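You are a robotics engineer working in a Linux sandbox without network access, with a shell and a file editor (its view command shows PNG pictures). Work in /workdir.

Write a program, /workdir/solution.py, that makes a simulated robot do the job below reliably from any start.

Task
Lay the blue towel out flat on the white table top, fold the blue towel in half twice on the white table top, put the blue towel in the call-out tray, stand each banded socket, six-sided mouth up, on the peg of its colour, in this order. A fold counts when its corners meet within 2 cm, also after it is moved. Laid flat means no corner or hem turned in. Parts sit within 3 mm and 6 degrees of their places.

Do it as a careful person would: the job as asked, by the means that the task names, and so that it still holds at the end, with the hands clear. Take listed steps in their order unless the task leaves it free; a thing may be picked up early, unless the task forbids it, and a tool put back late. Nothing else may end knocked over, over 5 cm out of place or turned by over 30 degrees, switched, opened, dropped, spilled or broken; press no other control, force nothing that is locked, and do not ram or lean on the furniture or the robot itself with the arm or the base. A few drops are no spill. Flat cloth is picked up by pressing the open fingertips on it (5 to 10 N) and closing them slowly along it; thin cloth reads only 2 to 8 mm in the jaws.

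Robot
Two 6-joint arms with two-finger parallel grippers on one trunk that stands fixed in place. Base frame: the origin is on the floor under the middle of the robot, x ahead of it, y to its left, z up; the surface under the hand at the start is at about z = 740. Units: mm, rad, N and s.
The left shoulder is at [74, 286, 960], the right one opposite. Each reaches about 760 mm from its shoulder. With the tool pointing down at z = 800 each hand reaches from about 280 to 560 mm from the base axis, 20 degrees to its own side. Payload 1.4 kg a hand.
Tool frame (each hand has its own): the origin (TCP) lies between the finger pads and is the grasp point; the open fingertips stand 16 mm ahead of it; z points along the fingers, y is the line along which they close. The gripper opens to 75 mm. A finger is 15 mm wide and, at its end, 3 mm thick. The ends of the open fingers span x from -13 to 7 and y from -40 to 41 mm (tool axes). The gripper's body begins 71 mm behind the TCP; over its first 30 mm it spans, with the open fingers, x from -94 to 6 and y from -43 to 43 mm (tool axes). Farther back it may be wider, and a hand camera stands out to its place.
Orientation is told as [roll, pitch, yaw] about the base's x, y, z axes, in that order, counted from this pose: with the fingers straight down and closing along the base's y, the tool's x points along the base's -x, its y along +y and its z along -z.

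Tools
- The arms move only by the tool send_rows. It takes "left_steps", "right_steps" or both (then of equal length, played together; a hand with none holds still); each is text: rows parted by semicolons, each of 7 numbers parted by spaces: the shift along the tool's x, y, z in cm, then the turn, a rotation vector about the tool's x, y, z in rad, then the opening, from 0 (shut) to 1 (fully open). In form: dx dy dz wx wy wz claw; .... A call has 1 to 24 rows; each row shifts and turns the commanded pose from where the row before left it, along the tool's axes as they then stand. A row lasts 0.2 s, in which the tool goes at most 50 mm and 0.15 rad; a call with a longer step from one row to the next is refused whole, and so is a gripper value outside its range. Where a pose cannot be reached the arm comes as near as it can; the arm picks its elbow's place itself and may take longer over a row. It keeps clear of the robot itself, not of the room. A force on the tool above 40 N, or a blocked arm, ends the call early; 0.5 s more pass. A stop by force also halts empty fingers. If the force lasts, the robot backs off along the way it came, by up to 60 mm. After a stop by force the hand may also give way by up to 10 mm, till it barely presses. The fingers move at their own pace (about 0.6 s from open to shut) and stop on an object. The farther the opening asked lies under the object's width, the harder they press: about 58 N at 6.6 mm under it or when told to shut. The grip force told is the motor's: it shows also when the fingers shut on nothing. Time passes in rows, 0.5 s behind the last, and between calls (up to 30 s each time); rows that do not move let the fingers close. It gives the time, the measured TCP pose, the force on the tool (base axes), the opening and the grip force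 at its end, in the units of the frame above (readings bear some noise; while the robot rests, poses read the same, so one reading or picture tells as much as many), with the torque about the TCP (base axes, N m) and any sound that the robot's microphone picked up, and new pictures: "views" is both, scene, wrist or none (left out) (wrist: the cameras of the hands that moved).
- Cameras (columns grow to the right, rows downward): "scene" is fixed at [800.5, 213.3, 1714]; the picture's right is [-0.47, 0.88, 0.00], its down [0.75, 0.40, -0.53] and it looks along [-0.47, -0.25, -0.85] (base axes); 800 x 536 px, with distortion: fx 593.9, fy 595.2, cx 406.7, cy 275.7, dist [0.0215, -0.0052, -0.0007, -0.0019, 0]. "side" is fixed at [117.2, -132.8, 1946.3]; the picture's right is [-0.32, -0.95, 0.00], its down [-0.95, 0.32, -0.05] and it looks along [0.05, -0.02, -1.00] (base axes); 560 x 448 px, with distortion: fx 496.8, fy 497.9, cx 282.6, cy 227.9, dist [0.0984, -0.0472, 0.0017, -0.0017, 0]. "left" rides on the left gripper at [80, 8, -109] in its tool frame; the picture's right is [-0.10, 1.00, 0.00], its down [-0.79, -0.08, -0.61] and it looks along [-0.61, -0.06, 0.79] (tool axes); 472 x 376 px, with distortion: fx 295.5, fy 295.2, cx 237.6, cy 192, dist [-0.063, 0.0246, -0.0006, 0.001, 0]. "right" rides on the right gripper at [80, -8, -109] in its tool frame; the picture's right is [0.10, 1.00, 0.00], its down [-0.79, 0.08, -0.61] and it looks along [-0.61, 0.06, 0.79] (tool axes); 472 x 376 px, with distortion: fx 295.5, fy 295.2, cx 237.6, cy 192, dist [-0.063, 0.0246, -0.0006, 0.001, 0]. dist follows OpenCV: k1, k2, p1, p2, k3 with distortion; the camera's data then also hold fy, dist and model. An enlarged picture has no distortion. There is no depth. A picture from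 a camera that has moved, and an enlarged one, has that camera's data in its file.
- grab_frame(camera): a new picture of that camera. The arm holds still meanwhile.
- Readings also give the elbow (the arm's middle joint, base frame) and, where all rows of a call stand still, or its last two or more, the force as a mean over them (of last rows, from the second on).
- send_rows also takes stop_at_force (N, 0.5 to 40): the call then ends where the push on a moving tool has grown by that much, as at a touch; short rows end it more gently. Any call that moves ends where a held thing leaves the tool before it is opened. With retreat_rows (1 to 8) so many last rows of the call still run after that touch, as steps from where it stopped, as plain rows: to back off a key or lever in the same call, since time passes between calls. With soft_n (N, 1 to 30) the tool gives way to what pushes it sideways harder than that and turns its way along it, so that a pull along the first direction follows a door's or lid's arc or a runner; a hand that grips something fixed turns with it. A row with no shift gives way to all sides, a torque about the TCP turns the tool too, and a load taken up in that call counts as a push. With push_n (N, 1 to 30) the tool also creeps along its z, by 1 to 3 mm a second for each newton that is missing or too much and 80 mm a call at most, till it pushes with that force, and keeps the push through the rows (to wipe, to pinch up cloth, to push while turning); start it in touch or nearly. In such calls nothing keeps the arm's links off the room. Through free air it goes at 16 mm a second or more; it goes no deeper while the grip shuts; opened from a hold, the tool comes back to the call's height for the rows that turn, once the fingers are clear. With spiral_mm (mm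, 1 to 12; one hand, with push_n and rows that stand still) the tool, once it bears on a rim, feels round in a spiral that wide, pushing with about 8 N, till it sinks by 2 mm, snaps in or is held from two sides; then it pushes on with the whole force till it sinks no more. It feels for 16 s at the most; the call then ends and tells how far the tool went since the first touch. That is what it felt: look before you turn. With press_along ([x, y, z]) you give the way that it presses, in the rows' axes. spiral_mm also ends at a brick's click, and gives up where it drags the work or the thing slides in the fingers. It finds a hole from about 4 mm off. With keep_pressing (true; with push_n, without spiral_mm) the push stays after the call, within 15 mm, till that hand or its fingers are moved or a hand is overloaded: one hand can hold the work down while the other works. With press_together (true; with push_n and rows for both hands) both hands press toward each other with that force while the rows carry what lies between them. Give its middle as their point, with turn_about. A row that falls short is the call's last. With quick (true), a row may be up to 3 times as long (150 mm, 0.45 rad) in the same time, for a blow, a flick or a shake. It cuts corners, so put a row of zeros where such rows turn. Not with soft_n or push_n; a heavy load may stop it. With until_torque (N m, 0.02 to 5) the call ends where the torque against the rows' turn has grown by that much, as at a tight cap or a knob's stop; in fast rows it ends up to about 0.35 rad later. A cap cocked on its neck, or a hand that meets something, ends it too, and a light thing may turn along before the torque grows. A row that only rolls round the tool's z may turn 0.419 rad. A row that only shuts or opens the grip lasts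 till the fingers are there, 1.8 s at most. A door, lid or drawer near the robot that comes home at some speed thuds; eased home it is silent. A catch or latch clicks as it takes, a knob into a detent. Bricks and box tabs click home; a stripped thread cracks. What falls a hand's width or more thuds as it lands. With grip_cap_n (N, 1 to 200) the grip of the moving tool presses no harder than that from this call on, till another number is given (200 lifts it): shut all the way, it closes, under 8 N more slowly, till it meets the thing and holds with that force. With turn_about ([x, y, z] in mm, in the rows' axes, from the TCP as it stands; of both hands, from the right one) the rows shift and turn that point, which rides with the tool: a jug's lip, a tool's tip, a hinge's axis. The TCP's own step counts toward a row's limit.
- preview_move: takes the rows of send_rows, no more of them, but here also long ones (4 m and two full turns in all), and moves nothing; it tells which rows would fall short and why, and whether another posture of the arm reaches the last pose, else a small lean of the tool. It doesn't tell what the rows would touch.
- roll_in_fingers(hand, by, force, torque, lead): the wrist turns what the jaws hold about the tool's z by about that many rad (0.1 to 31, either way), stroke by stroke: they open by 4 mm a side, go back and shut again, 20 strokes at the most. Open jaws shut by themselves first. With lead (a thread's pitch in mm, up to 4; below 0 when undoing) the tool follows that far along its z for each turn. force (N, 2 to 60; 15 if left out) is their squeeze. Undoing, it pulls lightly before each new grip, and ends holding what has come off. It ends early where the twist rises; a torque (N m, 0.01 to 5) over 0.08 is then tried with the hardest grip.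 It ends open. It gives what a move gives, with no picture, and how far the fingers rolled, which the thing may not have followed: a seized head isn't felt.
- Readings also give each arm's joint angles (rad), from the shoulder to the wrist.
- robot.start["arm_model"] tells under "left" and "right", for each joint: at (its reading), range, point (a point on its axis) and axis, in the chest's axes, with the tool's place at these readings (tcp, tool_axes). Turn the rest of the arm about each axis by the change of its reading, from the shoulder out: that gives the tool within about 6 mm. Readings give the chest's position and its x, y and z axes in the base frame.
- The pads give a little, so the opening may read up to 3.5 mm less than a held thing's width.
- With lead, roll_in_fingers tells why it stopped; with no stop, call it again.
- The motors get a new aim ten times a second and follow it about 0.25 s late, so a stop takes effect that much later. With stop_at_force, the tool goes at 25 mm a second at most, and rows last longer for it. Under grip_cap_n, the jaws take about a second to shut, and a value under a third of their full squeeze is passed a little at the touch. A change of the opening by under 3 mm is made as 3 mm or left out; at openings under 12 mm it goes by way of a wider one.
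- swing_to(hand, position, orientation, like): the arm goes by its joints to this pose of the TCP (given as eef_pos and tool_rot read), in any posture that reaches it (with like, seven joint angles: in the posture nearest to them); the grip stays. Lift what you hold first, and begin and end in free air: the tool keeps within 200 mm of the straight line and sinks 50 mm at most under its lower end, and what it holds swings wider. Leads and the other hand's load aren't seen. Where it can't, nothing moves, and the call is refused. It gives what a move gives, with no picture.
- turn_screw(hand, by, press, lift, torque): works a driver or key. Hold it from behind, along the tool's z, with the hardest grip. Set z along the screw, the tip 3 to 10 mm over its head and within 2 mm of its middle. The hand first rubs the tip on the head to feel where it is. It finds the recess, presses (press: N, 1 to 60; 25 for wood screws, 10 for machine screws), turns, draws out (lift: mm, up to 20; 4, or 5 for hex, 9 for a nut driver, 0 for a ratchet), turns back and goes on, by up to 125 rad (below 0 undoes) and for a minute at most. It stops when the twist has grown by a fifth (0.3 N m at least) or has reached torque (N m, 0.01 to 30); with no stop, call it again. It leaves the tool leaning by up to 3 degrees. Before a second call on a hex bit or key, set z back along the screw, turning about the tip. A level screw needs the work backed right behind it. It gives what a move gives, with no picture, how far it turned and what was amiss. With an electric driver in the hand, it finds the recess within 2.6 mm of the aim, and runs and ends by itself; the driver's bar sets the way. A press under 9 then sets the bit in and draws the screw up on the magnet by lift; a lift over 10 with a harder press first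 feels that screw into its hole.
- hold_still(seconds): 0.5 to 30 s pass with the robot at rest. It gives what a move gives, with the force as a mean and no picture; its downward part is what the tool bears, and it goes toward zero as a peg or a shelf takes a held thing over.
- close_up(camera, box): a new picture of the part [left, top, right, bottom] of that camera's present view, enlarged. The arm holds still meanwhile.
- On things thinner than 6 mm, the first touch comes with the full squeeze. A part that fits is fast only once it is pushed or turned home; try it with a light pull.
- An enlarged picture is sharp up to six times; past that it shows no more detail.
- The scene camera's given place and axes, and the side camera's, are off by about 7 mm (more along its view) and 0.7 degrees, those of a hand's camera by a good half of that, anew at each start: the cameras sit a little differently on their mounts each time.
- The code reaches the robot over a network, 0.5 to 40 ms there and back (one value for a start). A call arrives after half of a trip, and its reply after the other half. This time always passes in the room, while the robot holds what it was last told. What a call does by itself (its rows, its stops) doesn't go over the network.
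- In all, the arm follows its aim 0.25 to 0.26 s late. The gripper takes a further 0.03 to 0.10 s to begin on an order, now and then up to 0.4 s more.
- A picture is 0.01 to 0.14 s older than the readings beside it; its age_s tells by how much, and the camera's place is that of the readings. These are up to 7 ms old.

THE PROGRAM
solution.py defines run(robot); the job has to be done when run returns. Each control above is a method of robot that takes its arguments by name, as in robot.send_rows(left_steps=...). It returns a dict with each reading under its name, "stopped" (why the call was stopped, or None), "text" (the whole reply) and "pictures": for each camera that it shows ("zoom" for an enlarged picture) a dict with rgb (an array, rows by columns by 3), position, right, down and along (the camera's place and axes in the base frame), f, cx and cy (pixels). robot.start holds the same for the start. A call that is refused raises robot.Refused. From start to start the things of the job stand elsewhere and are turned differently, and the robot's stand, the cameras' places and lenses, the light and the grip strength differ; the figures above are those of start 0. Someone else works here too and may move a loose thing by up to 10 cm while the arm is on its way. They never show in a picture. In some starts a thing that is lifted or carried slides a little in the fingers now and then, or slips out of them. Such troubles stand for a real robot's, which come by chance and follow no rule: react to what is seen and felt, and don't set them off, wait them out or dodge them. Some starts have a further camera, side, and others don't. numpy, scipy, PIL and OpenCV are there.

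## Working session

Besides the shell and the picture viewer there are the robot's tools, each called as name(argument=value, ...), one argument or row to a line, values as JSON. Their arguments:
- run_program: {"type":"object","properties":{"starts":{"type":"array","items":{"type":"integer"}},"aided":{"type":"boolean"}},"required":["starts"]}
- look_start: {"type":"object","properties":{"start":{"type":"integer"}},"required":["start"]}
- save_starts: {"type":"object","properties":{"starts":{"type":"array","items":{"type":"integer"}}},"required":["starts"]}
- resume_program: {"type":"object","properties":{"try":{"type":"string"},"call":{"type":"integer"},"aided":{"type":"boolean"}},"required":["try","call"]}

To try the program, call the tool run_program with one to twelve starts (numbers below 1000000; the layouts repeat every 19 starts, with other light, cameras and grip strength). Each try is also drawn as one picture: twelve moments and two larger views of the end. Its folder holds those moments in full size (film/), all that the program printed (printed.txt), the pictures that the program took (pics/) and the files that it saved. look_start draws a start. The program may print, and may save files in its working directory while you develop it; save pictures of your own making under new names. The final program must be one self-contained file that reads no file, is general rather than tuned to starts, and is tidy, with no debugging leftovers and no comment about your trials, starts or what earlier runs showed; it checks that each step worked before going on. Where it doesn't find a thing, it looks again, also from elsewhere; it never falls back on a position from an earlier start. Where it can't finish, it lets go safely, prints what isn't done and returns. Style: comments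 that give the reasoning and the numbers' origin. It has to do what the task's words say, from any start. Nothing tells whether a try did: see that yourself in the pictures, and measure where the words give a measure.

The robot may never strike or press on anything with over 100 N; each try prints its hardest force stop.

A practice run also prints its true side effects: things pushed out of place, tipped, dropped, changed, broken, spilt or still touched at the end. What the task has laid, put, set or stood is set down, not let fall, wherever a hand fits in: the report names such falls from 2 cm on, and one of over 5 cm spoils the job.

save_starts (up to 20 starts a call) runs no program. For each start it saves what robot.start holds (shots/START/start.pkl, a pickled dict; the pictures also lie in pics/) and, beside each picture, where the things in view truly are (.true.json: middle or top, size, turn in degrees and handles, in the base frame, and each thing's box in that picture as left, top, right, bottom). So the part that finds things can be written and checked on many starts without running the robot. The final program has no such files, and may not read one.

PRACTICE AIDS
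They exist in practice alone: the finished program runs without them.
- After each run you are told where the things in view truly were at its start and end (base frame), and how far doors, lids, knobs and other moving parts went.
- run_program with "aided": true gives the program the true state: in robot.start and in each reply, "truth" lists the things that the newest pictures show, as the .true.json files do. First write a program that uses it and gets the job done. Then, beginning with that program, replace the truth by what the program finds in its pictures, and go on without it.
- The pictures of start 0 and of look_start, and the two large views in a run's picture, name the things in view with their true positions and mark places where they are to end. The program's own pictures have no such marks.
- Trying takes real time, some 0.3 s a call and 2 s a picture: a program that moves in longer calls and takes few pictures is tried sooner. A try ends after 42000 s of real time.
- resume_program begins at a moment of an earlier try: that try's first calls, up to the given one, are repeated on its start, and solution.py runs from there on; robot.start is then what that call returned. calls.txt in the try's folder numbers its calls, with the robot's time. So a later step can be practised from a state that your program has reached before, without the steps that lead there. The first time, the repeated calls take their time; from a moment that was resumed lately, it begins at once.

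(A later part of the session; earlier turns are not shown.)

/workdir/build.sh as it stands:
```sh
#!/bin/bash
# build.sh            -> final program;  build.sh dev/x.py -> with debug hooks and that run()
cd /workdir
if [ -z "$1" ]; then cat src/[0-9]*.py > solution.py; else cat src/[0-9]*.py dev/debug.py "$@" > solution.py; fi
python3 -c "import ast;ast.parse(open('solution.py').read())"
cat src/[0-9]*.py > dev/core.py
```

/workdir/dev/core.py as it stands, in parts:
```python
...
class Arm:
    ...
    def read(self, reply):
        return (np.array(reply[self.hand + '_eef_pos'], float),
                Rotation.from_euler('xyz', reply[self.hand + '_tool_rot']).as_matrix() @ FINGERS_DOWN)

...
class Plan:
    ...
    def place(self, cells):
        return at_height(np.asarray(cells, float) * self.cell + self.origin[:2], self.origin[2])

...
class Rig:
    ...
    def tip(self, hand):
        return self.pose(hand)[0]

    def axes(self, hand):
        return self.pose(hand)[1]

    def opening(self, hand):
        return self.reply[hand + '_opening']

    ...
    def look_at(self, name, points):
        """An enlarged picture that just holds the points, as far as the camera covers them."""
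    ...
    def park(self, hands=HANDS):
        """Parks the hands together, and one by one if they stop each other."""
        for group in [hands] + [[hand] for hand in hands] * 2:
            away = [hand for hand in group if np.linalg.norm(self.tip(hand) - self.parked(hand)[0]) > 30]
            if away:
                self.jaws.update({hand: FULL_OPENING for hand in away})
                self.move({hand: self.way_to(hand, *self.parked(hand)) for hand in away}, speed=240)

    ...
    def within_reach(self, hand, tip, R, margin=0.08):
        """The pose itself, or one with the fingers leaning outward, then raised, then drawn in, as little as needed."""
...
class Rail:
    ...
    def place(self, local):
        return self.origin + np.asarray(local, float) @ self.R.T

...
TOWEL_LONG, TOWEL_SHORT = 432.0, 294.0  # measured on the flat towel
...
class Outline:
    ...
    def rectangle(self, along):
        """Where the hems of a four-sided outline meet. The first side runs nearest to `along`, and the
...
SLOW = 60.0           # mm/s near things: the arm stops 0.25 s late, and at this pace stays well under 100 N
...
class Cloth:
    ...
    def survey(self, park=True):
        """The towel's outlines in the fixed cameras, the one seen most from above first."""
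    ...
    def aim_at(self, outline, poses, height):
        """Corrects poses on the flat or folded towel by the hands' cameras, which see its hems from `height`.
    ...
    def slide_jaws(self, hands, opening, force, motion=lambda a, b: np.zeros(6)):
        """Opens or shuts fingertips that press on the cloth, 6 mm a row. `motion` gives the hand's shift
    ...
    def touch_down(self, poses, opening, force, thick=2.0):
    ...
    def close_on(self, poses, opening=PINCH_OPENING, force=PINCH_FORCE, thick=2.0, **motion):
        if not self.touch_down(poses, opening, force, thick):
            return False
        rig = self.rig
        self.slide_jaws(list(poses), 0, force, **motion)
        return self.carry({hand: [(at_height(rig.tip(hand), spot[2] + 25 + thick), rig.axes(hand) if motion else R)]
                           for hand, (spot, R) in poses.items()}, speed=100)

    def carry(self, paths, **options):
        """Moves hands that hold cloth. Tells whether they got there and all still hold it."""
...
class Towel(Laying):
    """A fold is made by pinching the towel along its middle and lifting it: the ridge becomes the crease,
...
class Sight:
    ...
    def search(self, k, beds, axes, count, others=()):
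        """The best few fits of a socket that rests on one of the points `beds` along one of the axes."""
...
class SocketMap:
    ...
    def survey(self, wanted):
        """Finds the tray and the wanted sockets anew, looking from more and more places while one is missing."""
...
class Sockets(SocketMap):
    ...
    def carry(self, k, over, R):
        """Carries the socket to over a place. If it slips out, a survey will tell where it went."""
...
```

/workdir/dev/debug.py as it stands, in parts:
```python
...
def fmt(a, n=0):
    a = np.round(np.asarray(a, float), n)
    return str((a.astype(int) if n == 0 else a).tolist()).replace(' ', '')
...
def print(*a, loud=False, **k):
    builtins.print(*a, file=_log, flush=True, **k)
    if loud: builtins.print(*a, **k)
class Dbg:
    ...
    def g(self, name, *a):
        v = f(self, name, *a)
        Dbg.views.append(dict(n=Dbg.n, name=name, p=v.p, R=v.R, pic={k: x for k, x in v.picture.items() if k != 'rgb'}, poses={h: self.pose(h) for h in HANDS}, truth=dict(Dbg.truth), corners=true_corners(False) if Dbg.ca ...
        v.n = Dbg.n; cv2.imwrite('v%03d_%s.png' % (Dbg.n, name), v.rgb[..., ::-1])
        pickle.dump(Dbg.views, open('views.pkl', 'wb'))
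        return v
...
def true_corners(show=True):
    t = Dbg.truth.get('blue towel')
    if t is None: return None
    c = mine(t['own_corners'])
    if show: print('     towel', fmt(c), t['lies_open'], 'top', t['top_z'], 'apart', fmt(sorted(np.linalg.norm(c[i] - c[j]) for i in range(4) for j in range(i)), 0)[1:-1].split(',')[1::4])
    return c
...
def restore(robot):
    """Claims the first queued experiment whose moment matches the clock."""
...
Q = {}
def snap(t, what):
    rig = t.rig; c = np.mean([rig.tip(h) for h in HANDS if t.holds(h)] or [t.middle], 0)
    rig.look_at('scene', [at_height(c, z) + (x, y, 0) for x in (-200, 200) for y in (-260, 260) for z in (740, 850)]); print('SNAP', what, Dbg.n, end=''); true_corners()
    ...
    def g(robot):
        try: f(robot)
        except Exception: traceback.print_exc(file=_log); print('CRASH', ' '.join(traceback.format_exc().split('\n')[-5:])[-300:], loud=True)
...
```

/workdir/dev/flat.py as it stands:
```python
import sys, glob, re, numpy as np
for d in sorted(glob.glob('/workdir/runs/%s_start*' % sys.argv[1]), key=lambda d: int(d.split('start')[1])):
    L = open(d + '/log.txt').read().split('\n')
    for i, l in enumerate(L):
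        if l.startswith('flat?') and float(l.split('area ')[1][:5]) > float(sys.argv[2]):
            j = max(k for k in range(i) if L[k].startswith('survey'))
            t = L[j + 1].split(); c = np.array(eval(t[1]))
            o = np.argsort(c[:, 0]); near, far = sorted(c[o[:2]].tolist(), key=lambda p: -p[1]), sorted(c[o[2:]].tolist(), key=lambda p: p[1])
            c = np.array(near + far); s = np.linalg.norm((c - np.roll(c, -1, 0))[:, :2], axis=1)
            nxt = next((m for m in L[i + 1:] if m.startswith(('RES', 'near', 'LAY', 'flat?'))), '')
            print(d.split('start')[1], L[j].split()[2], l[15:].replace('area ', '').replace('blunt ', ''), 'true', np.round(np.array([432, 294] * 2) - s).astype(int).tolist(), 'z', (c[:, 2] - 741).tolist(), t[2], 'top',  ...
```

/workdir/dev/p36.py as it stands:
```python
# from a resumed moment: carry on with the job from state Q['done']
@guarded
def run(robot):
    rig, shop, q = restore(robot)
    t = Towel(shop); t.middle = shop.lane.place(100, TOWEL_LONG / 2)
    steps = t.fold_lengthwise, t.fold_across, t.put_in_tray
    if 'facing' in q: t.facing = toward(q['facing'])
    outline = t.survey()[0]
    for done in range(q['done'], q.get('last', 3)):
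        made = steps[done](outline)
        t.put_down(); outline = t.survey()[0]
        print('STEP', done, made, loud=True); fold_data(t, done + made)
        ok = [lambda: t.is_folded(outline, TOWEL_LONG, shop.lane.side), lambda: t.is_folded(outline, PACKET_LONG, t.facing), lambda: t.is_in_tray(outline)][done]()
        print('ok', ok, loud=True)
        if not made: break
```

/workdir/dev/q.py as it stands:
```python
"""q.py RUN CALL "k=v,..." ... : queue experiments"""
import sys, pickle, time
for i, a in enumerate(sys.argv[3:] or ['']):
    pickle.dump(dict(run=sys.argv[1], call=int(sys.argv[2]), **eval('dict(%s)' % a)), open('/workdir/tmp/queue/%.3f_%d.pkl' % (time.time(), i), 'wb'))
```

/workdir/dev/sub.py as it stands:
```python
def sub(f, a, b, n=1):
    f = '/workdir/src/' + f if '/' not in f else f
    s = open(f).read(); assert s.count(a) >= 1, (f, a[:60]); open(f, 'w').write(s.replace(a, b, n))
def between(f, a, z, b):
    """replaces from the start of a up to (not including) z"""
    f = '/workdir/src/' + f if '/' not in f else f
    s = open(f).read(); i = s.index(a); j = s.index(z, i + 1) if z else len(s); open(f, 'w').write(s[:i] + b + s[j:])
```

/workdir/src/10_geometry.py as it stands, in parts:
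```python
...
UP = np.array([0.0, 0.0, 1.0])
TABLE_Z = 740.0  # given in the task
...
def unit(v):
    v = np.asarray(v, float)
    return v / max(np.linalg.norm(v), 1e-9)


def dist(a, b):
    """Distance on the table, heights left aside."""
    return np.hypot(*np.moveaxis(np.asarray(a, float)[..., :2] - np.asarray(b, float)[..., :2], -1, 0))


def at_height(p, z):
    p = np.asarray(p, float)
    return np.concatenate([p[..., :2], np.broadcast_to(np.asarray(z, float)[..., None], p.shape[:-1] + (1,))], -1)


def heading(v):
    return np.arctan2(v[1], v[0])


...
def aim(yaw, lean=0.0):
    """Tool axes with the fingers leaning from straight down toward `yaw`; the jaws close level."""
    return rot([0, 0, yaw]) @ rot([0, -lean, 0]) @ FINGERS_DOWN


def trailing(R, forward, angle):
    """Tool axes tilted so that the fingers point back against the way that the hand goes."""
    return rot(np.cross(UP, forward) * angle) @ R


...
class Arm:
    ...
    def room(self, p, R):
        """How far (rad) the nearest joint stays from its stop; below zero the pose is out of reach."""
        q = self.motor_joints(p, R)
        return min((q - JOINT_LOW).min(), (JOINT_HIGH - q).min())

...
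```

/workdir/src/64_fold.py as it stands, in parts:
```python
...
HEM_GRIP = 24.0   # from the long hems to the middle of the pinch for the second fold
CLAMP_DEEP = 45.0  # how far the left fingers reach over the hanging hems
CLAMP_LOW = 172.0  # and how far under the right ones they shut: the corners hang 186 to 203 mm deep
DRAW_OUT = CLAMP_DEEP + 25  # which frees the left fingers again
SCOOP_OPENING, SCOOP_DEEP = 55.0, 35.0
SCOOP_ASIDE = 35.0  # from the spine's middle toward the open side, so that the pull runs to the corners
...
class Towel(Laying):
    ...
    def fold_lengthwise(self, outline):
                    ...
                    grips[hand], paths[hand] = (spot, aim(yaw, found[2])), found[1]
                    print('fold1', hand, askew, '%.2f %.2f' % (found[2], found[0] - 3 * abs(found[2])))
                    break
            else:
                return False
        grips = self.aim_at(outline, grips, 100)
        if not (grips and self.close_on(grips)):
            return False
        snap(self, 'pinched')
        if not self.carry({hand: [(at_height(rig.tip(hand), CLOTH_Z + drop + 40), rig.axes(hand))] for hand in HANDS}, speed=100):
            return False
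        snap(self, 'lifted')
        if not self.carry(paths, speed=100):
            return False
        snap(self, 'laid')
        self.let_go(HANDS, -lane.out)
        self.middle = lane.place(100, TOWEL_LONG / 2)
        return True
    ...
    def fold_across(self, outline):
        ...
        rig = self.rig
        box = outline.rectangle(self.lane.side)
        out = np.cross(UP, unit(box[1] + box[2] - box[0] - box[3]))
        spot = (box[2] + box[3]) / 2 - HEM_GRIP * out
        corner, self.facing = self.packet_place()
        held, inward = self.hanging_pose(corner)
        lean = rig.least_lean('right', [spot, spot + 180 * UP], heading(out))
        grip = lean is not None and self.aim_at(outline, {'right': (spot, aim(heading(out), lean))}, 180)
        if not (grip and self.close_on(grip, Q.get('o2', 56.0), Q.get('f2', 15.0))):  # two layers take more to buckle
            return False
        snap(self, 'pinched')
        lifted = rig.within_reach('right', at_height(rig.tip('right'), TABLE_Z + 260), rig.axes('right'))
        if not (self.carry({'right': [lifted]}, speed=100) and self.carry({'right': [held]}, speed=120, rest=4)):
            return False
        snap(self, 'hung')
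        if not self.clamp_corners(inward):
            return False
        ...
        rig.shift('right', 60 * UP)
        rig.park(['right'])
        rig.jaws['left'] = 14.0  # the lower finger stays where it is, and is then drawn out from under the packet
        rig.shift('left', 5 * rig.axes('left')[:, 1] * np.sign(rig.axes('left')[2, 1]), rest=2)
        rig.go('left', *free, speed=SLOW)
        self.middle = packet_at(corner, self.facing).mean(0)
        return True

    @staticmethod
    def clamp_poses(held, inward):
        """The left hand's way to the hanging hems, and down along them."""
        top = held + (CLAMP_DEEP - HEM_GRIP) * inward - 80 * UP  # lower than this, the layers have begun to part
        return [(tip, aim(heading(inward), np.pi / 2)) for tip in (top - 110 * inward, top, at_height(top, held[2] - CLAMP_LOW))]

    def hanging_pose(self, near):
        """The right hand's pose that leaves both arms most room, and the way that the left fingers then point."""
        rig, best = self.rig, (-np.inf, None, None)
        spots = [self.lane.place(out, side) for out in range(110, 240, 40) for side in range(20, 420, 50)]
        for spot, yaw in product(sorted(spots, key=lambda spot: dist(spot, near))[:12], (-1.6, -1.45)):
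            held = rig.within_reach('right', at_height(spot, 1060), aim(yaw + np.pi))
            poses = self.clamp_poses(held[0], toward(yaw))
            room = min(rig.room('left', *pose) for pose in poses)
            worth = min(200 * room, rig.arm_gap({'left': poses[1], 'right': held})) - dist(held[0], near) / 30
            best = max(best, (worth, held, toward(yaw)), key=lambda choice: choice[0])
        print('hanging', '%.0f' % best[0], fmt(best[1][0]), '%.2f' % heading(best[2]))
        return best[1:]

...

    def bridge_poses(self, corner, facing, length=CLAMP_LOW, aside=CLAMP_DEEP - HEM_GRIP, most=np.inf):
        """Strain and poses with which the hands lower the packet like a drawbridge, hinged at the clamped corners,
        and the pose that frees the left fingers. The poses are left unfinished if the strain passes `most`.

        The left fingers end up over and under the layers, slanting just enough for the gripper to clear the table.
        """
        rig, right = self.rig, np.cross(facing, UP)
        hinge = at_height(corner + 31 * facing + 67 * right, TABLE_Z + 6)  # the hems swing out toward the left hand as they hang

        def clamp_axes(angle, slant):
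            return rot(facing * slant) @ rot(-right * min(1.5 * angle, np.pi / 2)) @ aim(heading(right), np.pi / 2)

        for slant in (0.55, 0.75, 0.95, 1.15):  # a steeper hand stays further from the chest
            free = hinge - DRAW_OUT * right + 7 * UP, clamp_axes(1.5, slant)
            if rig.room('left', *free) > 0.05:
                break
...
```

```bash
cd /workdir/dev && for s in "12 33[3-9]" "12 52[1-7]" "17 42[3-9]" "16 33[6-9]" "17 35[5-9]"; do set -- $s; ls ../runs/078_start$1/v$2_*; done | tr '\n' ' '; cat zoomc.py | head -20; cat m.py
```

```text
../runs/078_start12/v336_left.png ../runs/078_start12/v339_right.png ../runs/078_start12/v524_left.png ../runs/078_start12/v527_right.png ../runs/078_start17/v426_left.png ../runs/078_start17/v429_right.png ../runs/078_start16/v339_left.png ../runs/078_start17/v358_left.png """zoomc.py half RUN:n:corner ... : crops round a true corner in saved views"""
import sys; from off import *
half = float(sys.argv[1]); tiles = []
for a in sys.argv[2:]:
    run, n, k = a.split(':'); vs = pickle.load(open('/workdir/runs/%s/views.pkl' % run, 'rb'))
    d = min(vs, key=lambda d: abs(d['n'] - int(n)))
    rgb = cv2.imread('/workdir/runs/%s/v%03d_%s.png' % (run, d['n'], d['name']))
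    v = View(dict(d['pic'], rgb=rgb), d['p'], d['R']); c = d['corners'][int(k)]
    uv = v.pixels(c); r = half * v.focal[0] / np.linalg.norm(c - v.p); s = 190 / r
    im = cv2.warpAffine(rgb, np.array([[s, 0, 190 - s * uv[0]], [0, s, 190 - s * uv[1]]]), (380, 380), flags=cv2.INTER_CUBIC)
    cv2.circle(im, (190, 190), 3, (0, 0, 255), 1); cv2.putText(im, '%s %d %s' % (run[:3], d['n'], d['name']), (3, 15), 0, .5, (0, 255, 255)); tiles.append(im)
while len(tiles) % 5: tiles.append(tiles[0] * 0)
cv2.imwrite('/workdir/tmp/a.png', np.vstack([np.hstack(tiles[i:i + 5]) for i in range(0, len(tiles), 5)]))
#!/usr/bin/env python3
"""montage: m.py out cols width files..."""
import sys, os
from PIL import Image, ImageDraw
out, cols, w = sys.argv[1], int(sys.argv[2]), int(sys.argv[3])
ims = [(f, Image.open(f).convert('RGB')) for f in sys.argv[4:]]
ims = [(f, i.resize((w, int(i.height * w / i.width)), Image.LANCZOS)) for f, i in ims]
rows = [ims[k:k + cols] for k in range(0, len(ims), cols)]
H = [max(i.height for _, i in r) for r in rows]
W = Image.new('RGB', (w * cols, sum(H))); d = ImageDraw.Draw(W); y = 0
for r, h in zip(rows, H):
    for k, (f, i) in enumerate(r):
        W.paste(i, (k * w, y)); t = os.path.basename(f)[:-4]
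        d.rectangle([k * w, y, k * w + 6 * len(t) + 4, y + 11], fill=(0, 0, 0)); d.text((k * w + 2, y), t, fill=(255, 255, 0))
    y += h
W.save(out)
```

```bash
cd /workdir/dev && python3 m.py ../tmp/a.png 4 400 ../runs/078_start12/v336_left.png ../runs/078_start12/v524_left.png ../runs/078_start17/v429_right.png ../runs/078_start16/v339_left.png ../runs/078_start12/v331_scene.png ../runs/078_start17/v421_scene.png ../runs/078_start16/v386_scene.png ../runs/078_start17/v353_scene.png 2>&1 | tail -1
```

```text
(no output)
```

View /workdir/tmp/a.png

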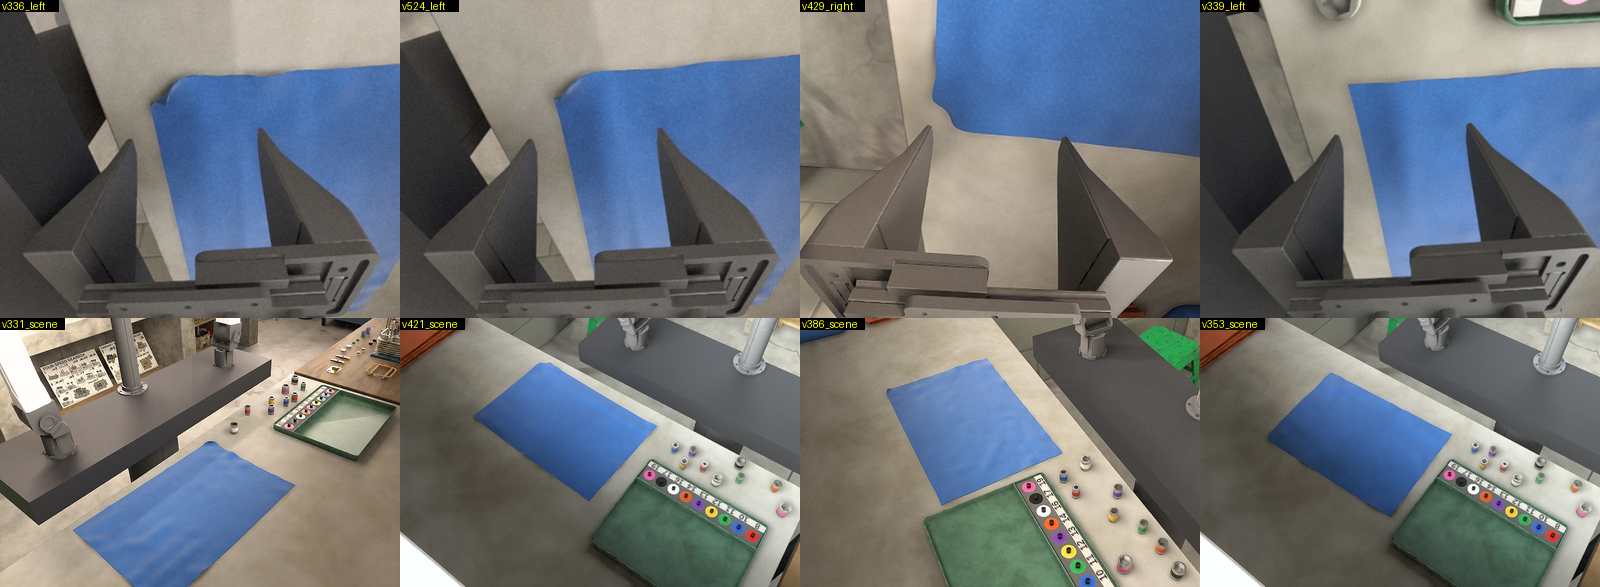

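```bash
cd /workdir/dev && cat > f2.py <<'EOF'
"""f2.py RUN: corner spreads through fold 2 and the tray transfer"""
import sys, glob, re, numpy as np
for d in sorted(glob.glob('/workdir/runs/%s_start*' % sys.argv[1]), key=lambda d: (d.split('/')[-1][:3], int(d.split('start')[1]))):
    L = open(d + '/log.txt').read().split('\n'); on = False; last = ''
    for i, l in enumerate(L):
        if l.startswith('  #'): last = l
        if l.startswith('packet'): on = True; print(d.split('/')[-1], l, '|', next((m for m in L[i:] if m.startswith('hanging')), ''))
        if not on: continue
        if l.startswith('SNAP') or l.startswith('survey'):
            t = (l if l.startswith('SNAP') else L[i + 1]).split('towel ')[1].split(); c = np.array(eval(t[0]))
            tips = {h: (np.array(eval(p)), o) for h, p, o in re.findall(r'([lr]) (\[[-\d,]+\]) F\S+ o([\d.]+)', last)}
            ref = c.mean(0) if 'pinched' not in l else None
            D = np.linalg.norm(c[:, None] - c, axis=-1)
            if 'pinched' in l: print('   pinched d01 %.0f d23 %.0f' % (D[0, 1], D[2, 3]), last.split()[-2], str(c[:, :2].tolist()).replace(' ', ''))
            else: print('   %-8s %3s max %3.0f' % (l.split()[1], l.split()[2], D.max()), str(np.round(c - np.median(c, 0)).astype(int).tolist()).replace(' ', ''), ' '.join('%s%s o%s' % (h, str(np.round(p - np.median(c, 0)).astype(int).tolist()).replace(' ', ''), o) for h, (p, o) in tips.items()) if l.startswith('SNAP') else '')
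        if l.startswith(('folded?', 'beyond')): print('     ', l)
        if l.startswith(('flat?', 'beyond')): on = False
EOF
python3 f2.py 078
```

```text
078_start0 packet 3.22 [272,-286,742] 0.70 | hanging 68 [311,-254,1060] -1.60
   pinched d01 17 d23 34 o2.1 [[413,-159],[420,-175],[431,-517],[411,-544]]
   hung     617 max  55 [[-6,-6,-16],[-6,-2,10],[34,2,20],[6,2,-10]] r[-20,-70,196] o2.1
   clamped  624 max  29 [[-4,-5,-10],[-8,0,6],[5,0,16],[4,3,-6]] l[-7,-78,30] o5.1
   laid     627 max  27 [[-6,-12,1],[6,1,8],[6,12,-2],[-8,-1,-1]] l[60,-31,-40] o3.9 r[172,95,-27] o2.4
   at       637 max  55 [[2,-16,0],[9,4,4],[-2,40,0],[-2,-4,0]] 
      folded? over [1,5,13,30] blunt [8,12,10,27] area 1.140
      folded? over [-255,70,-280,82] blunt [27,8,12,10] area 0.570
   at       645 max  55 [[2,-16,0],[9,4,4],[-2,40,0],[-2,-4,0]] 
078_start1 packet 3.13 [325,-290,742] 0.70 | hanging 56 [305,-310,1060] -1.45
   pinched d01 5 d23 11 o4.1 [[400,-547],[395,-547],[389,-156],[393,-161]]
   hung     636 max  74 [[22,16,2],[16,-2,-2],[-16,2,-3],[-48,-10,6]] r[6,-48,192] o3.8
   clamped  643 max  18 [[-2,10,2],[8,-3,-2],[2,0,-4],[-6,0,2]] l[6,-73,24] o4.1
   laid     646 max  18 [[2,10,6],[-2,0,-8],[-4,-2,-2],[2,0,2]] l[48,-33,-42] o4.1 r[162,92,-26] o4.3
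   at       657 max  22 [[-3,19,0],[2,-1,-6],[-2,-3,0],[4,1,8]] 
      folded? over [0,1,1,7] blunt [4,12,5,10] area 1.026
   scooped  675 max  21 [[-5,11,0],[1,-8,-6],[-1,-2,0],[4,2,8]] r[160,61,18] o3.8
   dragged  678 max  18 [[-10,0,-1],[7,-4,-3],[0,0,1],[0,8,9]] r[58,168,13] o3.5
   at       683 max  23 [[-8,0,0],[8,-4,-2],[2,0,0],[-2,14,8]] 
      beyond the bay -3
078_start2 packet 4.01 [295,-210,742] 0.90 | hanging 66 [305,-220,1060] -1.60
   pinched d01 2 d23 9 o3.9 [[396,-17],[397,-19],[406,-401],[399,-406]]
   hung     371 max  49 [[-14,1,-3],[-16,-1,2],[32,9,8],[14,-5,-2]] r[2,-57,195] o3.9
   clamped  378 max  12 [[-1,2,-2],[-3,-2,2],[7,3,6],[1,-5,-2]] l[0,-78,24] o4.1
   laid     381 max  15 [[-6,0,0],[2,0,0],[2,11,0],[-2,-3,-4]] l[60,-26,-40] o4.1 r[148,119,-26] o3.9
   at       391 max  18 [[-4,-1,1],[4,1,3],[-2,15,-2],[2,-2,-1]] 
      folded? over [0,7,3,11] blunt [8,6,8,11] area 1.068
   scooped  409 max  18 [[-3,-4,0],[5,4,2],[-3,11,-2],[3,-6,0]] l[141,112,16] o3.7
   dragged  412 max  16 [[-2,-2,1],[2,12,-1],[-2,2,1],[4,-3,-6]] l[76,173,11] o3.7
   at       417 max  16 [[-2,-2,1],[2,12,-1],[-2,2,1],[4,-3,-6]] 
      beyond the bay -2
078_start7 packet 2.53 [309,-332,742] 0.50 | hanging 68 [297,-251,1060] -1.60
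   pinched d01 9 d23 15 o2.6 [[403,-213],[400,-217],[350,-595],[359,-583]]
   hung     237 max  93 [[-47,-1,2],[-15,1,-8],[15,15,-2],[46,-2,11]] r[1,-66,188] o2.6
   clamped  244 max  75 [[-8,6,0],[2,-4,-2],[12,4,0],[-2,-70,4]] l[-2,-78,28] o4.6
   laid     247 max  75 [[2,2,16],[-2,-2,0],[-6,10,0],[32,-48,-30]] l[50,-48,-30] o4.9 r[184,56,-22] o2.3
   at       257 max  70 [[0,4,7],[0,-4,1],[-4,8,-1],[33,-52,-1]] 
      folded? over [2,-5,1,4] blunt [3,5,5,5] area 1.006
   scooped  275 max  74 [[2,8,8],[-2,-6,1],[-4,6,-1],[38,-54,-1]] r[178,23,21] o3.2
   dragged  278 max  40 [[-2,16,8],[2,-6,2],[-4,6,-2],[26,-10,-2]] r[160,96,16] o2.9
   at       283 max  41 [[-2,17,8],[2,-7,2],[-3,7,-2],[26,-11,-2]] 
      beyond the bay -3
078_start10 packet 2.43 [295,-310,742] 0.50 | hanging 59 [305,-290,1060] -1.60
   pinched d01 12 d23 30 o2.1 [[401,-240],[394,-233],[391,-649],[405,-622]]
   hung     244 max 157 [[18,12,50],[-62,-6,-50],[-18,-94,-57],[26,6,55]] r[-2,-18,250] o2.1
   clamped  251 max 199 [[1,32,50],[-21,-32,-65],[28,-108,-50],[-1,56,58]] l[-2,-12,82] o4.2
   laid     254 max 125 [[4,26,18],[-10,-68,-18],[70,-26,-19],[-4,48,27]] l[44,2,2] o3.9 r[180,106,1] o2.1
   at       264 max 183 [[4,55,1],[-12,-61,-1],[121,-55,7],[-4,78,-2]] 
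      folded? over [35,-16,-14,16] blunt [12,17,2,19] area 1.068
      folded? over [-230,16,-181,-16] blunt [2,19,12,17] area 0.534
   at       268 max 183 [[4,55,1],[-12,-61,-1],[121,-55,7],[-4,78,-2]] 
078_start10 packet 2.43 [295,-310,742] 0.50 | hanging 59 [305,-290,1060] -1.60
   pinched d01 14 d23 2 o4.2 [[374,-228],[386,-234],[406,-614],[405,-614]]
   hung     641 max  73 [[-16,31,2],[-52,-16,2],[20,-3,-2],[16,3,-4]] r[22,-64,182] o3.9
   clamped  648 max 102 [[-7,18,-40],[-5,-18,36],[5,22,44],[30,-34,-36]] l[16,-55,64] o31.2
   laid     651 max 119 [[-94,-8,-1],[4,-4,1],[-4,38,18],[16,4,-46]] l[22,-18,-27] o31.5 r[160,90,-26] o2.1
   at       662 max  68 [[-26,20,6],[0,-20,24],[0,42,-6],[20,-20,-6]] 
      folded? over [-7,-25,36,-17] blunt [24,16,8,8] area 1.013
      folded? over [-302,62,-310,105] blunt [8,24,16,8] area 0.507
   at       666 max  68 [[-26,20,6],[0,-20,24],[0,42,-6],[20,-20,-6]] 
078_start11 packet 4.01 [295,-210,742] 0.90 | hanging 68 [305,-220,1060] -1.60
   pinched d01 7 d23 14 o2.2 [[385,-15],[383,-22],[393,-410],[400,-398]]
   hung     231 max  49 [[-28,-4,2],[-10,-8,-2],[10,16,-2],[18,4,16]] r[16,-72,186] o2.2
   clamped  238 max  16 [[-3,2,2],[3,-8,-2],[-3,0,-2],[10,0,8]] l[11,-82,22] o4.4
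   laid     241 max  21 [[-1,2,6],[1,-4,-4],[-3,-2,4],[4,16,-6]] l[66,-30,-40] o4.4 r[153,116,-32] o2.2
   at       251 max  32 [[-2,-6,1],[2,-16,0],[-4,6,0],[8,16,-2]] 
      folded? over [-3,4,5,10] blunt [2,10,8,7] area 1.052
   scooped  270 max  31 [[-2,-4,2],[2,-16,0],[-6,4,0],[6,16,-2]] l[190,22,18] o4.4
   dragged  273 max  31 [[8,6,12],[8,-4,0],[-12,-6,0],[-8,4,-14]] l[98,163,-6] o4.2
   at       278 max  24 [[6,6,6],[8,-4,-3],[-10,-6,3],[-6,4,-15]] 
      beyond the bay 2
```

```bash
cd /workdir
cat dev/sn.sh; cat > dev/p37.py <<'EOF'
# classic fold 2: scoop the left short end near its middle, carry it over to the right end
def rel(t, what, facing, origin):
    t.rig.look_at('scene', [origin + facing * s + (x, y, z) for s in (0, 300) for x in (-120, 120) for y in (-100, 100) for z in (0, 120)])
    c = true_corners(False); D = np.linalg.norm(c[:, None] - c, axis=-1); A = np.array([facing, np.cross(facing, UP), UP])
    print('SNAP', what, Dbg.n, 'max %.0f' % D.max(), fmt((c - origin) @ A.T), 'hand', fmt(A @ (t.rig.tip('right') - origin)), 'o%.1f' % t.rig.opening('right'), loud=True)
@guarded
def run(robot):
    rig, shop, q = restore(robot); g = q.get
    t = Towel(shop); t.middle = shop.lane.place(100, TOWEL_LONG / 2)
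    outline = t.survey()[0]; box = outline.rectangle(shop.lane.side)
    facing = unit(box[0] + box[3] - box[1] - box[2]); out = np.cross(facing, UP); fwd = -facing
    O, deep = g('o', 55.0), g('deep', 30.0)
    a, b = (box[k] + g('at', 0.5) * (box[j] - box[k]) for k, j in ((0, 3), (1, 2)))
    origin = at_height(box[2], TABLE_Z)
    spot = a - (deep - O / 2) * facing
    tilt = lambda o: g('t', 2.0) / max(o, 11.5)
    for turn in (-np.pi / 2, np.pi / 2):
        R = trailing(aim(heading(facing) + turn), facing, tilt(O))
        if rig.room('right', spot, R) > 0.06: break
    grip = t.aim_at(outline, {'right': (spot, R)}, 120)
    shift = at_height(grip['right'][0] - spot, 0)
    t.close_on(grip, O, g('f', 8.0), 4.0, motion=lambda a, b: np.r_[g('k', 0.5) * (b - a) * facing, (tilt(b) - tilt(a)) * np.cross(UP, facing)])
    rel(t, 'scooped', facing, origin)
    end = b + shift + (deep + g('short', 0)) * facing; L = dist(a, b) - 2 * deep
    for name, way in g('way', [('apex', [(L / 2, 165, 0)]), ('over', [(70, 105, 0.5), (-10, 45, 0.7)]), ('down', [(0, 12, 0.7)])]):
        poses = [rig.within_reach('right', at_height(end + (L / 2 if back is None else back) * facing, TABLE_Z + up), trailing(aim(heading(facing) + turn), fwd, tr)) for back, up, tr in way]
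        t.carry({'right': poses}, speed=g('v', 100), rest=2); rel(t, name, facing, origin)
    R = rig.axes('right'); ahead = 20 * R[:, 1] * np.sign(R[:, 1] @ fwd)
    rig.jaws['right'] = 40.0
    rig.shift('right', at_height(ahead, abs(ahead[2])), speed=SLOW, rest=2)
    rig.shift('right', 10 * UP - 60 * R[:, 2], speed=SLOW); rig.park()
    rel(t, 'end', facing, origin)
EOF
./build.sh dev/p37.py && cd dev && python3 q.py 065_start7 175 "at=0.5" && sed -n '/^def aim/,/^def [b-z]/p;/^def trailing/,/^$/p' ../src/10_geometry.py | head -30
```

```text
#!/bin/bash
# sn.sh cols width run... : montage of "SNAP what n cam" pictures
c=$1; w=$2; shift 2; f=""
for r in "$@"; do d=$(ls -d /workdir/runs/$r*); f="$f $(grep '^SNAP' $d/log.txt | grep -E "${PAT:-.}" | awk -v d=$d '{cam=($4=="towel"||$4=="")?"scene":$4; printf "%s/v%03d_%s.png ", d, $3, cam}')"; done
python3 /workdir/dev/m.py /workdir/tmp/a.png $c $w $f
def aim(yaw, lean=0.0):
    """Tool axes with the fingers leaning from straight down toward `yaw`; the jaws close level."""
    return rot([0, 0, yaw]) @ rot([0, -lean, 0]) @ FINGERS_DOWN


def trailing(R, forward, angle):
def trailing(R, forward, angle):
    """Tool axes tilted so that the fingers point back against the way that the hand goes."""
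    return rot(np.cross(UP, forward) * angle) @ R
```

resume_program(
  try="065_start7",
  call=175,
  aided=true,
)

```text
start 7: the program ran to its end; ended at 372 s after 22 calls; force stops 0; side effects: none; picture: runs/079_start7/film.png
truly, at the start (base frame, mm): blue towel middle [397.0, -260.0, 768.0], its own corners [[517.0, -193.0, 741.0], [432.0, -250.0, 741.0], [251.0, -316.0, 741.0], [350.0, -186.0, 741.0]], 20% lying open; white table top top [304.0, -474.0, 740.0], turned 45.0 degrees; call-out tray top [678.0, -70.0, 744.0], turned -135.0 degrees; red banded socket middle [430.0, 8.0, 755.0], turned -157.0 degrees; blue banded socket middle [424.0, -40.0, 755.0], turned -175.0 degrees; green banded socket middle [297.0, -60.0, 755.0], turned 97.0 degrees; yellow banded socket middle [515.0, 65.0, 755.0], turned 95.0 degrees; purple banded socket middle [566.0, 163.0, 755.0], turned -68.0 degrees; orange banded socket middle [576.0, 218.0, 755.0], turned 37.0 degrees; white banded socket middle [487.0, 116.0, 755.0], turned -174.0 degrees; black banded socket middle [262.0, -85.0, 755.0], turned -33.0 degrees; pink banded socket middle [656.0, 210.0, 755.0], turned -67.0 degrees
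truly, at the end (base frame, mm): blue towel middle [269.0, -515.0, 747.0], its own corners [[329.0, -620.0, 741.0], [335.0, -613.0, 743.0], [329.0, -579.0, 769.0], [308.0, -587.0, 758.0]], 25% lying open; white table top top [304.0, -474.0, 740.0], turned 45.0 degrees; call-out tray top [678.0, -70.0, 744.0], turned -135.0 degrees; red banded socket middle [430.0, 8.0, 755.0], turned -157.0 degrees; blue banded socket middle [424.0, -40.0, 755.0], turned -175.0 degrees; green banded socket middle [297.0, -60.0, 755.0], turned 97.0 degrees; yellow banded socket middle [515.0, 65.0, 755.0], turned 95.0 degrees; purple banded socket middle [566.0, 163.0, 755.0], turned -68.0 degrees; orange banded socket middle [576.0, 218.0, 755.0], turned 37.0 degrees; white banded socket middle [487.0, 116.0, 755.0], turned -174.0 degrees; black banded socket middle [262.0, -85.0, 755.0], turned -33.0 degrees; pink banded socket middle [656.0, 210.0, 755.0], turned -67.0 degrees; folded orange t-shirt middle [-190.0, -785.0, 769.0], turned -134.0 degrees; folded orange t-shirt middle [-174.0, -793.0, 749.0], turned -136.0 degrees
EXP {'run': '065_start7', 'call': 175, 'at': 0.5}
SNAP scooped 187 max 438 [[7,-4,1],[14,1,3],[444,-24,12],[439,-27,1]] hand [403,-74,24] o2.9
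SNAP apex 189 max 288 [[7,-4,1],[14,1,3],[255,-25,146],[266,-51,117]] hand [215,-72,167] o2.9
SNAP over 191 max 45 [[7,-4,1],[13,1,3],[13,-3,39],[24,-22,38]] hand [20,-72,43] o2.6
SNAP down 193 max 54 [[6,-4,1],[12,1,3],[43,-14,39],[38,-32,26]] hand [27,-74,16] o2.6
SNAP end 197 max 50 [[-6,-1,1],[2,4,3],[35,-5,29],[25,-25,18]] hand [23,-284,208] o74.5
```

```bash
cd /workdir && cat > dev/crop.py <<'EOF'
"""crop.py cols RUN... : SNAP pictures cropped to the towel -> tmp/a.png"""
import sys, glob, re, os, cv2, numpy as np
tiles = []; W = int(os.environ.get('W', 320))
for r in sys.argv[2:]:
    d = glob.glob('/workdir/runs/%s*' % r)[0]
    for l in open(d + '/log.txt'):
        if l.startswith('SNAP') and re.search(os.environ.get('PAT', '.'), l):
            f = glob.glob('%s/v%03d_*.png' % (d, int(l.split()[2])))[0]; im = cv2.imread(f)
            b, g, rr = np.moveaxis(im.astype(float) + 8, -1, 0); m = cv2.morphologyEx(np.uint8((b > 1.5 * rr) & (b > 1.2 * g)), cv2.MORPH_OPEN, np.ones((9, 9)))
            n, lab, st, _ = cv2.connectedComponentsWithStats(m); k = [i for i in range(1, n) if st[i, 4] > 0.2 * st[1:, 4].max()]
            ys, xs = np.nonzero(np.isin(lab, k)); c = np.array([xs.min() + xs.max(), ys.min() + ys.max()]) / 2; h = max(np.ptp(xs), np.ptp(ys)) / 2 + 25; s = W / 2 / h
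            t = cv2.warpAffine(cv2.GaussianBlur(im, (0, 0), max(0.4 / s, 0.1)), np.array([[s, 0, W / 2 - s * c[0]], [0, s, W / 2 - s * c[1]]]), (W, W), flags=cv2.INTER_CUBIC)
            cv2.putText(t, '%s %s' % (r, l.split()[1]), (3, 15), 0, .5, (0, 255, 255)); tiles.append(t)
c = int(sys.argv[1])
while len(tiles) % c: tiles.append(tiles[0] * 0)
cv2.imwrite('/workdir/tmp/a.png', np.vstack([np.hstack(tiles[i:i + c]) for i in range(0, len(tiles), c)]))
EOF
python3 dev/crop.py 5 079
```

```text
(no output)
```

View /workdir/tmp/a.png

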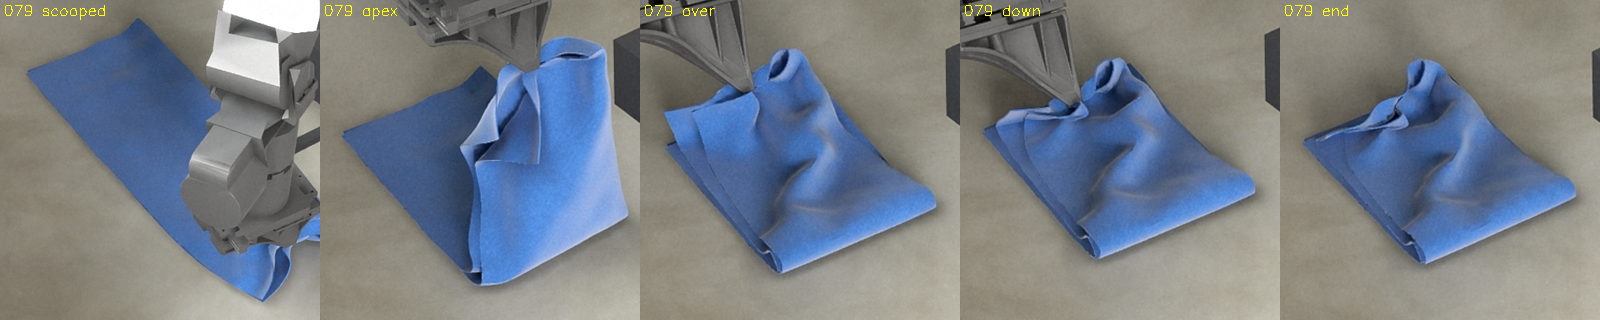

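```bash
cd /workdir; PAT="hung|clamped" W=400 python3 dev/crop.py 4 078_start1/ 078_start2 078_start10
```

```text
Traceback (most recent call last):
  File "/workdir/dev/crop.py", line 6, in <module>
    for l in open(d + '/log.txt'):
             ~~~~^^^^^^^^^^^^^^^^
NotADirectoryError: [Errno 20] Not a directory: '/workdir/runs/078_start1/v476_left.png/log.txt'
```

View /workdir/tmp/a.png

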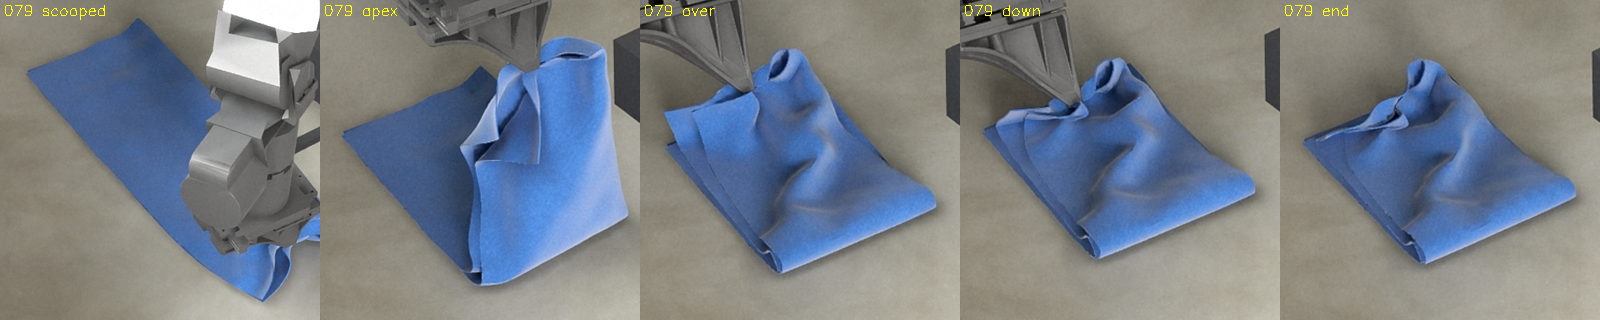

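```bash
cd /workdir && sed -i "s|d = glob.glob('/workdir/runs/%s\*' % r)\[0\]|d = sorted(glob.glob('/workdir/runs/%s*' % r), key=len)[0]|" dev/crop.py; PAT="hung|clamped" W=400 python3 dev/crop.py 4 078_start1 078_start2 078_start10
```

```text
(no output)
```

View /workdir/tmp/a.png

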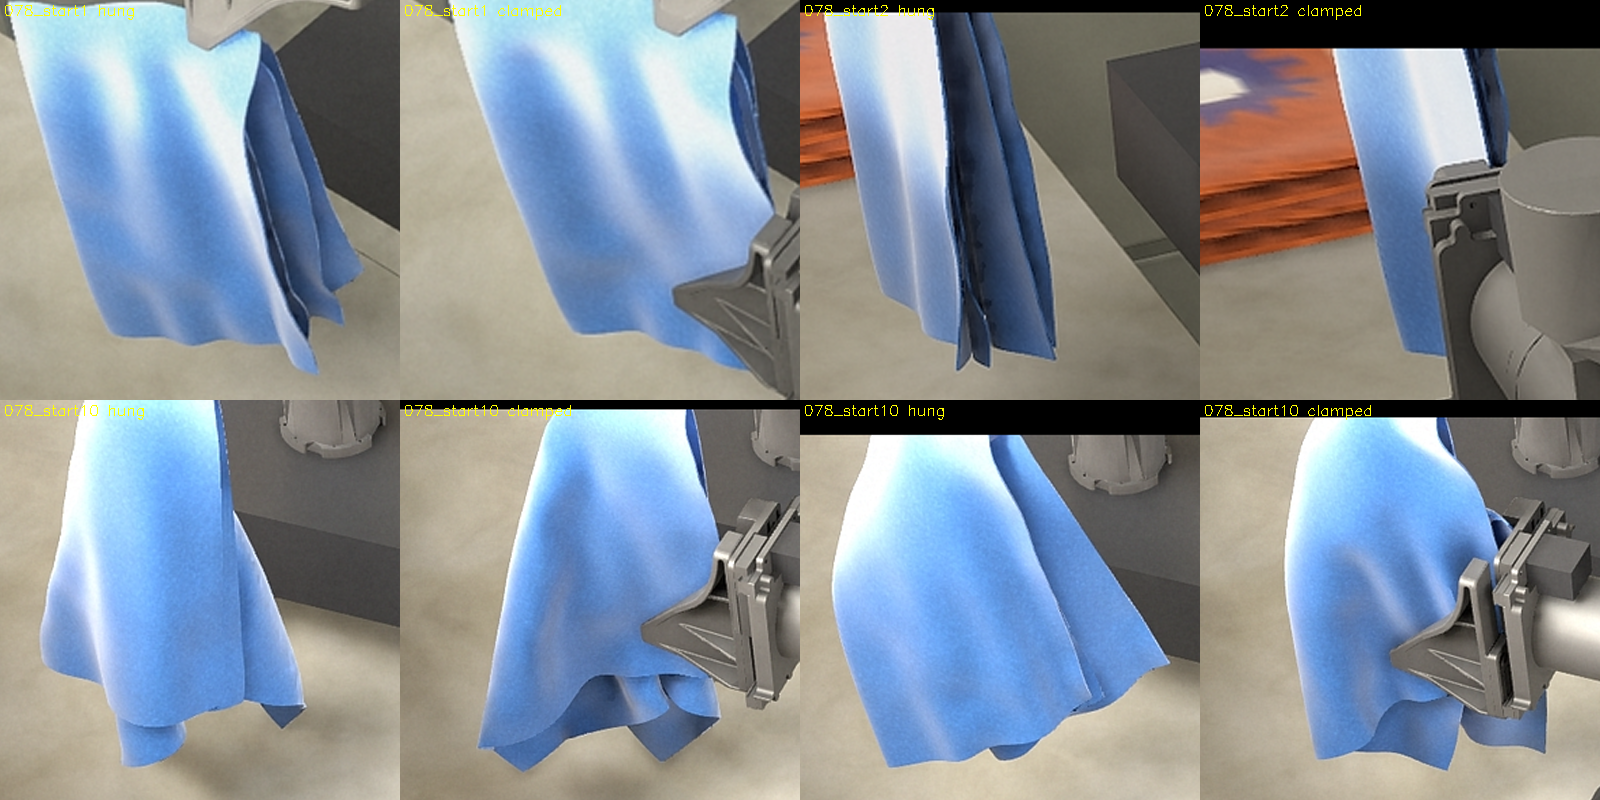

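```bash
cd /workdir && for s in 0 1 2 7 10 11; do grep -B1 "SNAP pinched" runs/078_start$s/log.txt | grep -o " o[0-9.]* g[0-9]*" | tr '\n' ' '; echo; done
cat > /tmp/e2.py <<'EOF'
import sys; sys.path.insert(0, '/workdir/dev')
from sub import *
f = '64_fold.py'
between(f, "CLAMP_DEEP = 45.0", "SCOOP_OPENING,", '''SPINE_OPENING = 70.0  # two layers buckle together only over this length
CLAMP_DEEP = 42.0  # how far the left fingers reach over the hanging hems
CLAMP_LOW = 166.0  # and how far under the right ones they shut: the corners hang 180 to 197 mm deep
HEM_SWING = 0.19  # the hems' slope as they hang
DRAW_OUT = CLAMP_DEEP + 28  # which frees the left fingers again
''')
between(f, "        if not (grip and self.close_on(grip, Q.get('o2'", "        snap(self, 'pinched')\n        lifted", '''        if not (grip and self.pinch_both_layers(grip)):
            return False
''')
sub(f, "    @staticmethod\n    def clamp_poses", '''    def pinch_both_layers(self, grip):
        """Where only the top layer has buckled, the fingers spread it out again and press harder."""
        rig = self.rig
        if self.touch_down(grip, SPINE_OPENING, 10.0):
            for force in Q.get('f2', (16.0, 23.0, 30.0)):
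                self.slide_jaws(['right'], 0, force)
                if rig.opening('right') > 3.4:  # a ridge of one layer reads about 2 mm, of two about 4
                    return self.carry({'right': [(rig.tip('right') + 30 * UP, grip['right'][1])]}, speed=100)
                self.slide_jaws(['right'], SPINE_OPENING, 7.0)
        return False

    @staticmethod
    def clamp_poses''')
between(f, "        top = held + (CLAMP_DEEP - HEM_GRIP)", "    def hanging_pose", '''        top, low = (held + (CLAMP_DEEP - HEM_GRIP - HEM_SWING * down) * inward - down * UP for down in (80, CLAMP_LOW))  # under 80, the layers have parted
        return [(tip, aim(heading(inward), np.pi / 2)) for tip in (top - 110 * inward, top, low)]

''')
sub(f, "aside=CLAMP_DEEP - HEM_GRIP, most", "aside=CLAMP_DEEP - HEM_GRIP - HEM_SWING * CLAMP_LOW, most")
sub(f, "corner + 31 * facing + 67 * right, TABLE_Z + 6)  # the hems swing out toward the left hand as they hang", "corner + 25 * facing + 0.85 * CLAMP_DEEP * right, TABLE_Z + 6)")
EOF
python3 /tmp/e2.py && ./build.sh dev/p36.py && cd dev && python3 q.py 065_start7 175 "done=1,last=2" && python3 q.py 078_start10 230 "done=1,last=2"; sed -n 229,231p ../runs/078_start10/calls.txt | cut -c1-60
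```

```text
 o2.1 g58  o2.4 g58  o2.1 g58 
 o2.2 g53  o2.4 g48  o4.1 g9 
 o2.3 g56  o2.3 g29  o3.9 g56 
 o2.0 g54  o2.3 g54  o2.6 g54 
 o2.4 g56  o2.4 g56  o2.1 g56  o2.1 g56  o2.7 g8  o4.2 g7 
 o2.2 g54  o2.2 g54  o2.2 g55 
229 430.8 s close_up
230 430.8 s close_up
231 441.8 s send_rows
```

resume_program(
  try="065_start7",
  call=175,
  aided=true,
)

```text
start 7: the program ran to its end; ended at 417 s after 40 calls; force stops 1, the hardest at 55 N; side effects: none; picture: runs/080_start7/film.png
truly, at the start (base frame, mm): blue towel middle [397.0, -260.0, 768.0], its own corners [[517.0, -193.0, 741.0], [432.0, -250.0, 741.0], [251.0, -316.0, 741.0], [350.0, -186.0, 741.0]], 20% lying open; white table top top [304.0, -474.0, 740.0], turned 45.0 degrees; call-out tray top [678.0, -70.0, 744.0], turned -135.0 degrees; red banded socket middle [430.0, 8.0, 755.0], turned -157.0 degrees; blue banded socket middle [424.0, -40.0, 755.0], turned -175.0 degrees; green banded socket middle [297.0, -60.0, 755.0], turned 97.0 degrees; yellow banded socket middle [515.0, 65.0, 755.0], turned 95.0 degrees; purple banded socket middle [566.0, 163.0, 755.0], turned -68.0 degrees; orange banded socket middle [576.0, 218.0, 755.0], turned 37.0 degrees; white banded socket middle [487.0, 116.0, 755.0], turned -174.0 degrees; black banded socket middle [262.0, -85.0, 755.0], turned -33.0 degrees; pink banded socket middle [656.0, 210.0, 755.0], turned -67.0 degrees
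truly, at the end (base frame, mm): blue towel middle [357.0, -267.0, 756.0], its own corners [[380.0, -255.0, 741.0], [290.0, -199.0, 741.0], [296.0, -130.0, 741.0], [279.0, -267.0, 741.0]], 32% lying open; white table top top [304.0, -474.0, 740.0], turned 45.0 degrees; call-out tray top [678.0, -70.0, 744.0], turned -135.0 degrees; red banded socket middle [430.0, 8.0, 755.0], turned -157.0 degrees; blue banded socket middle [424.0, -40.0, 755.0], turned -175.0 degrees; green banded socket middle [297.0, -60.0, 755.0], turned 97.0 degrees; yellow banded socket middle [515.0, 65.0, 755.0], turned 95.0 degrees; purple banded socket middle [566.0, 163.0, 755.0], turned -68.0 degrees; orange banded socket middle [576.0, 218.0, 755.0], turned 37.0 degrees; white banded socket middle [487.0, 116.0, 755.0], turned -174.0 degrees; black banded socket middle [262.0, -85.0, 755.0], turned -33.0 degrees; pink banded socket middle [656.0, 210.0, 755.0], turned -67.0 degrees; folded orange t-shirt middle [-190.0, -785.0, 769.0], turned -134.0 degrees; folded orange t-shirt middle [-174.0, -793.0, 749.0], turned -136.0 degrees
EXP {'run': '065_start7', 'call': 175, 'done': 1, 'last': 2}
STEP 1 True
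RES state2 t417 #213 open 0.32 d01 106 d23 138 d03 102 d12 69 d02 151 d13 69
ok False
```

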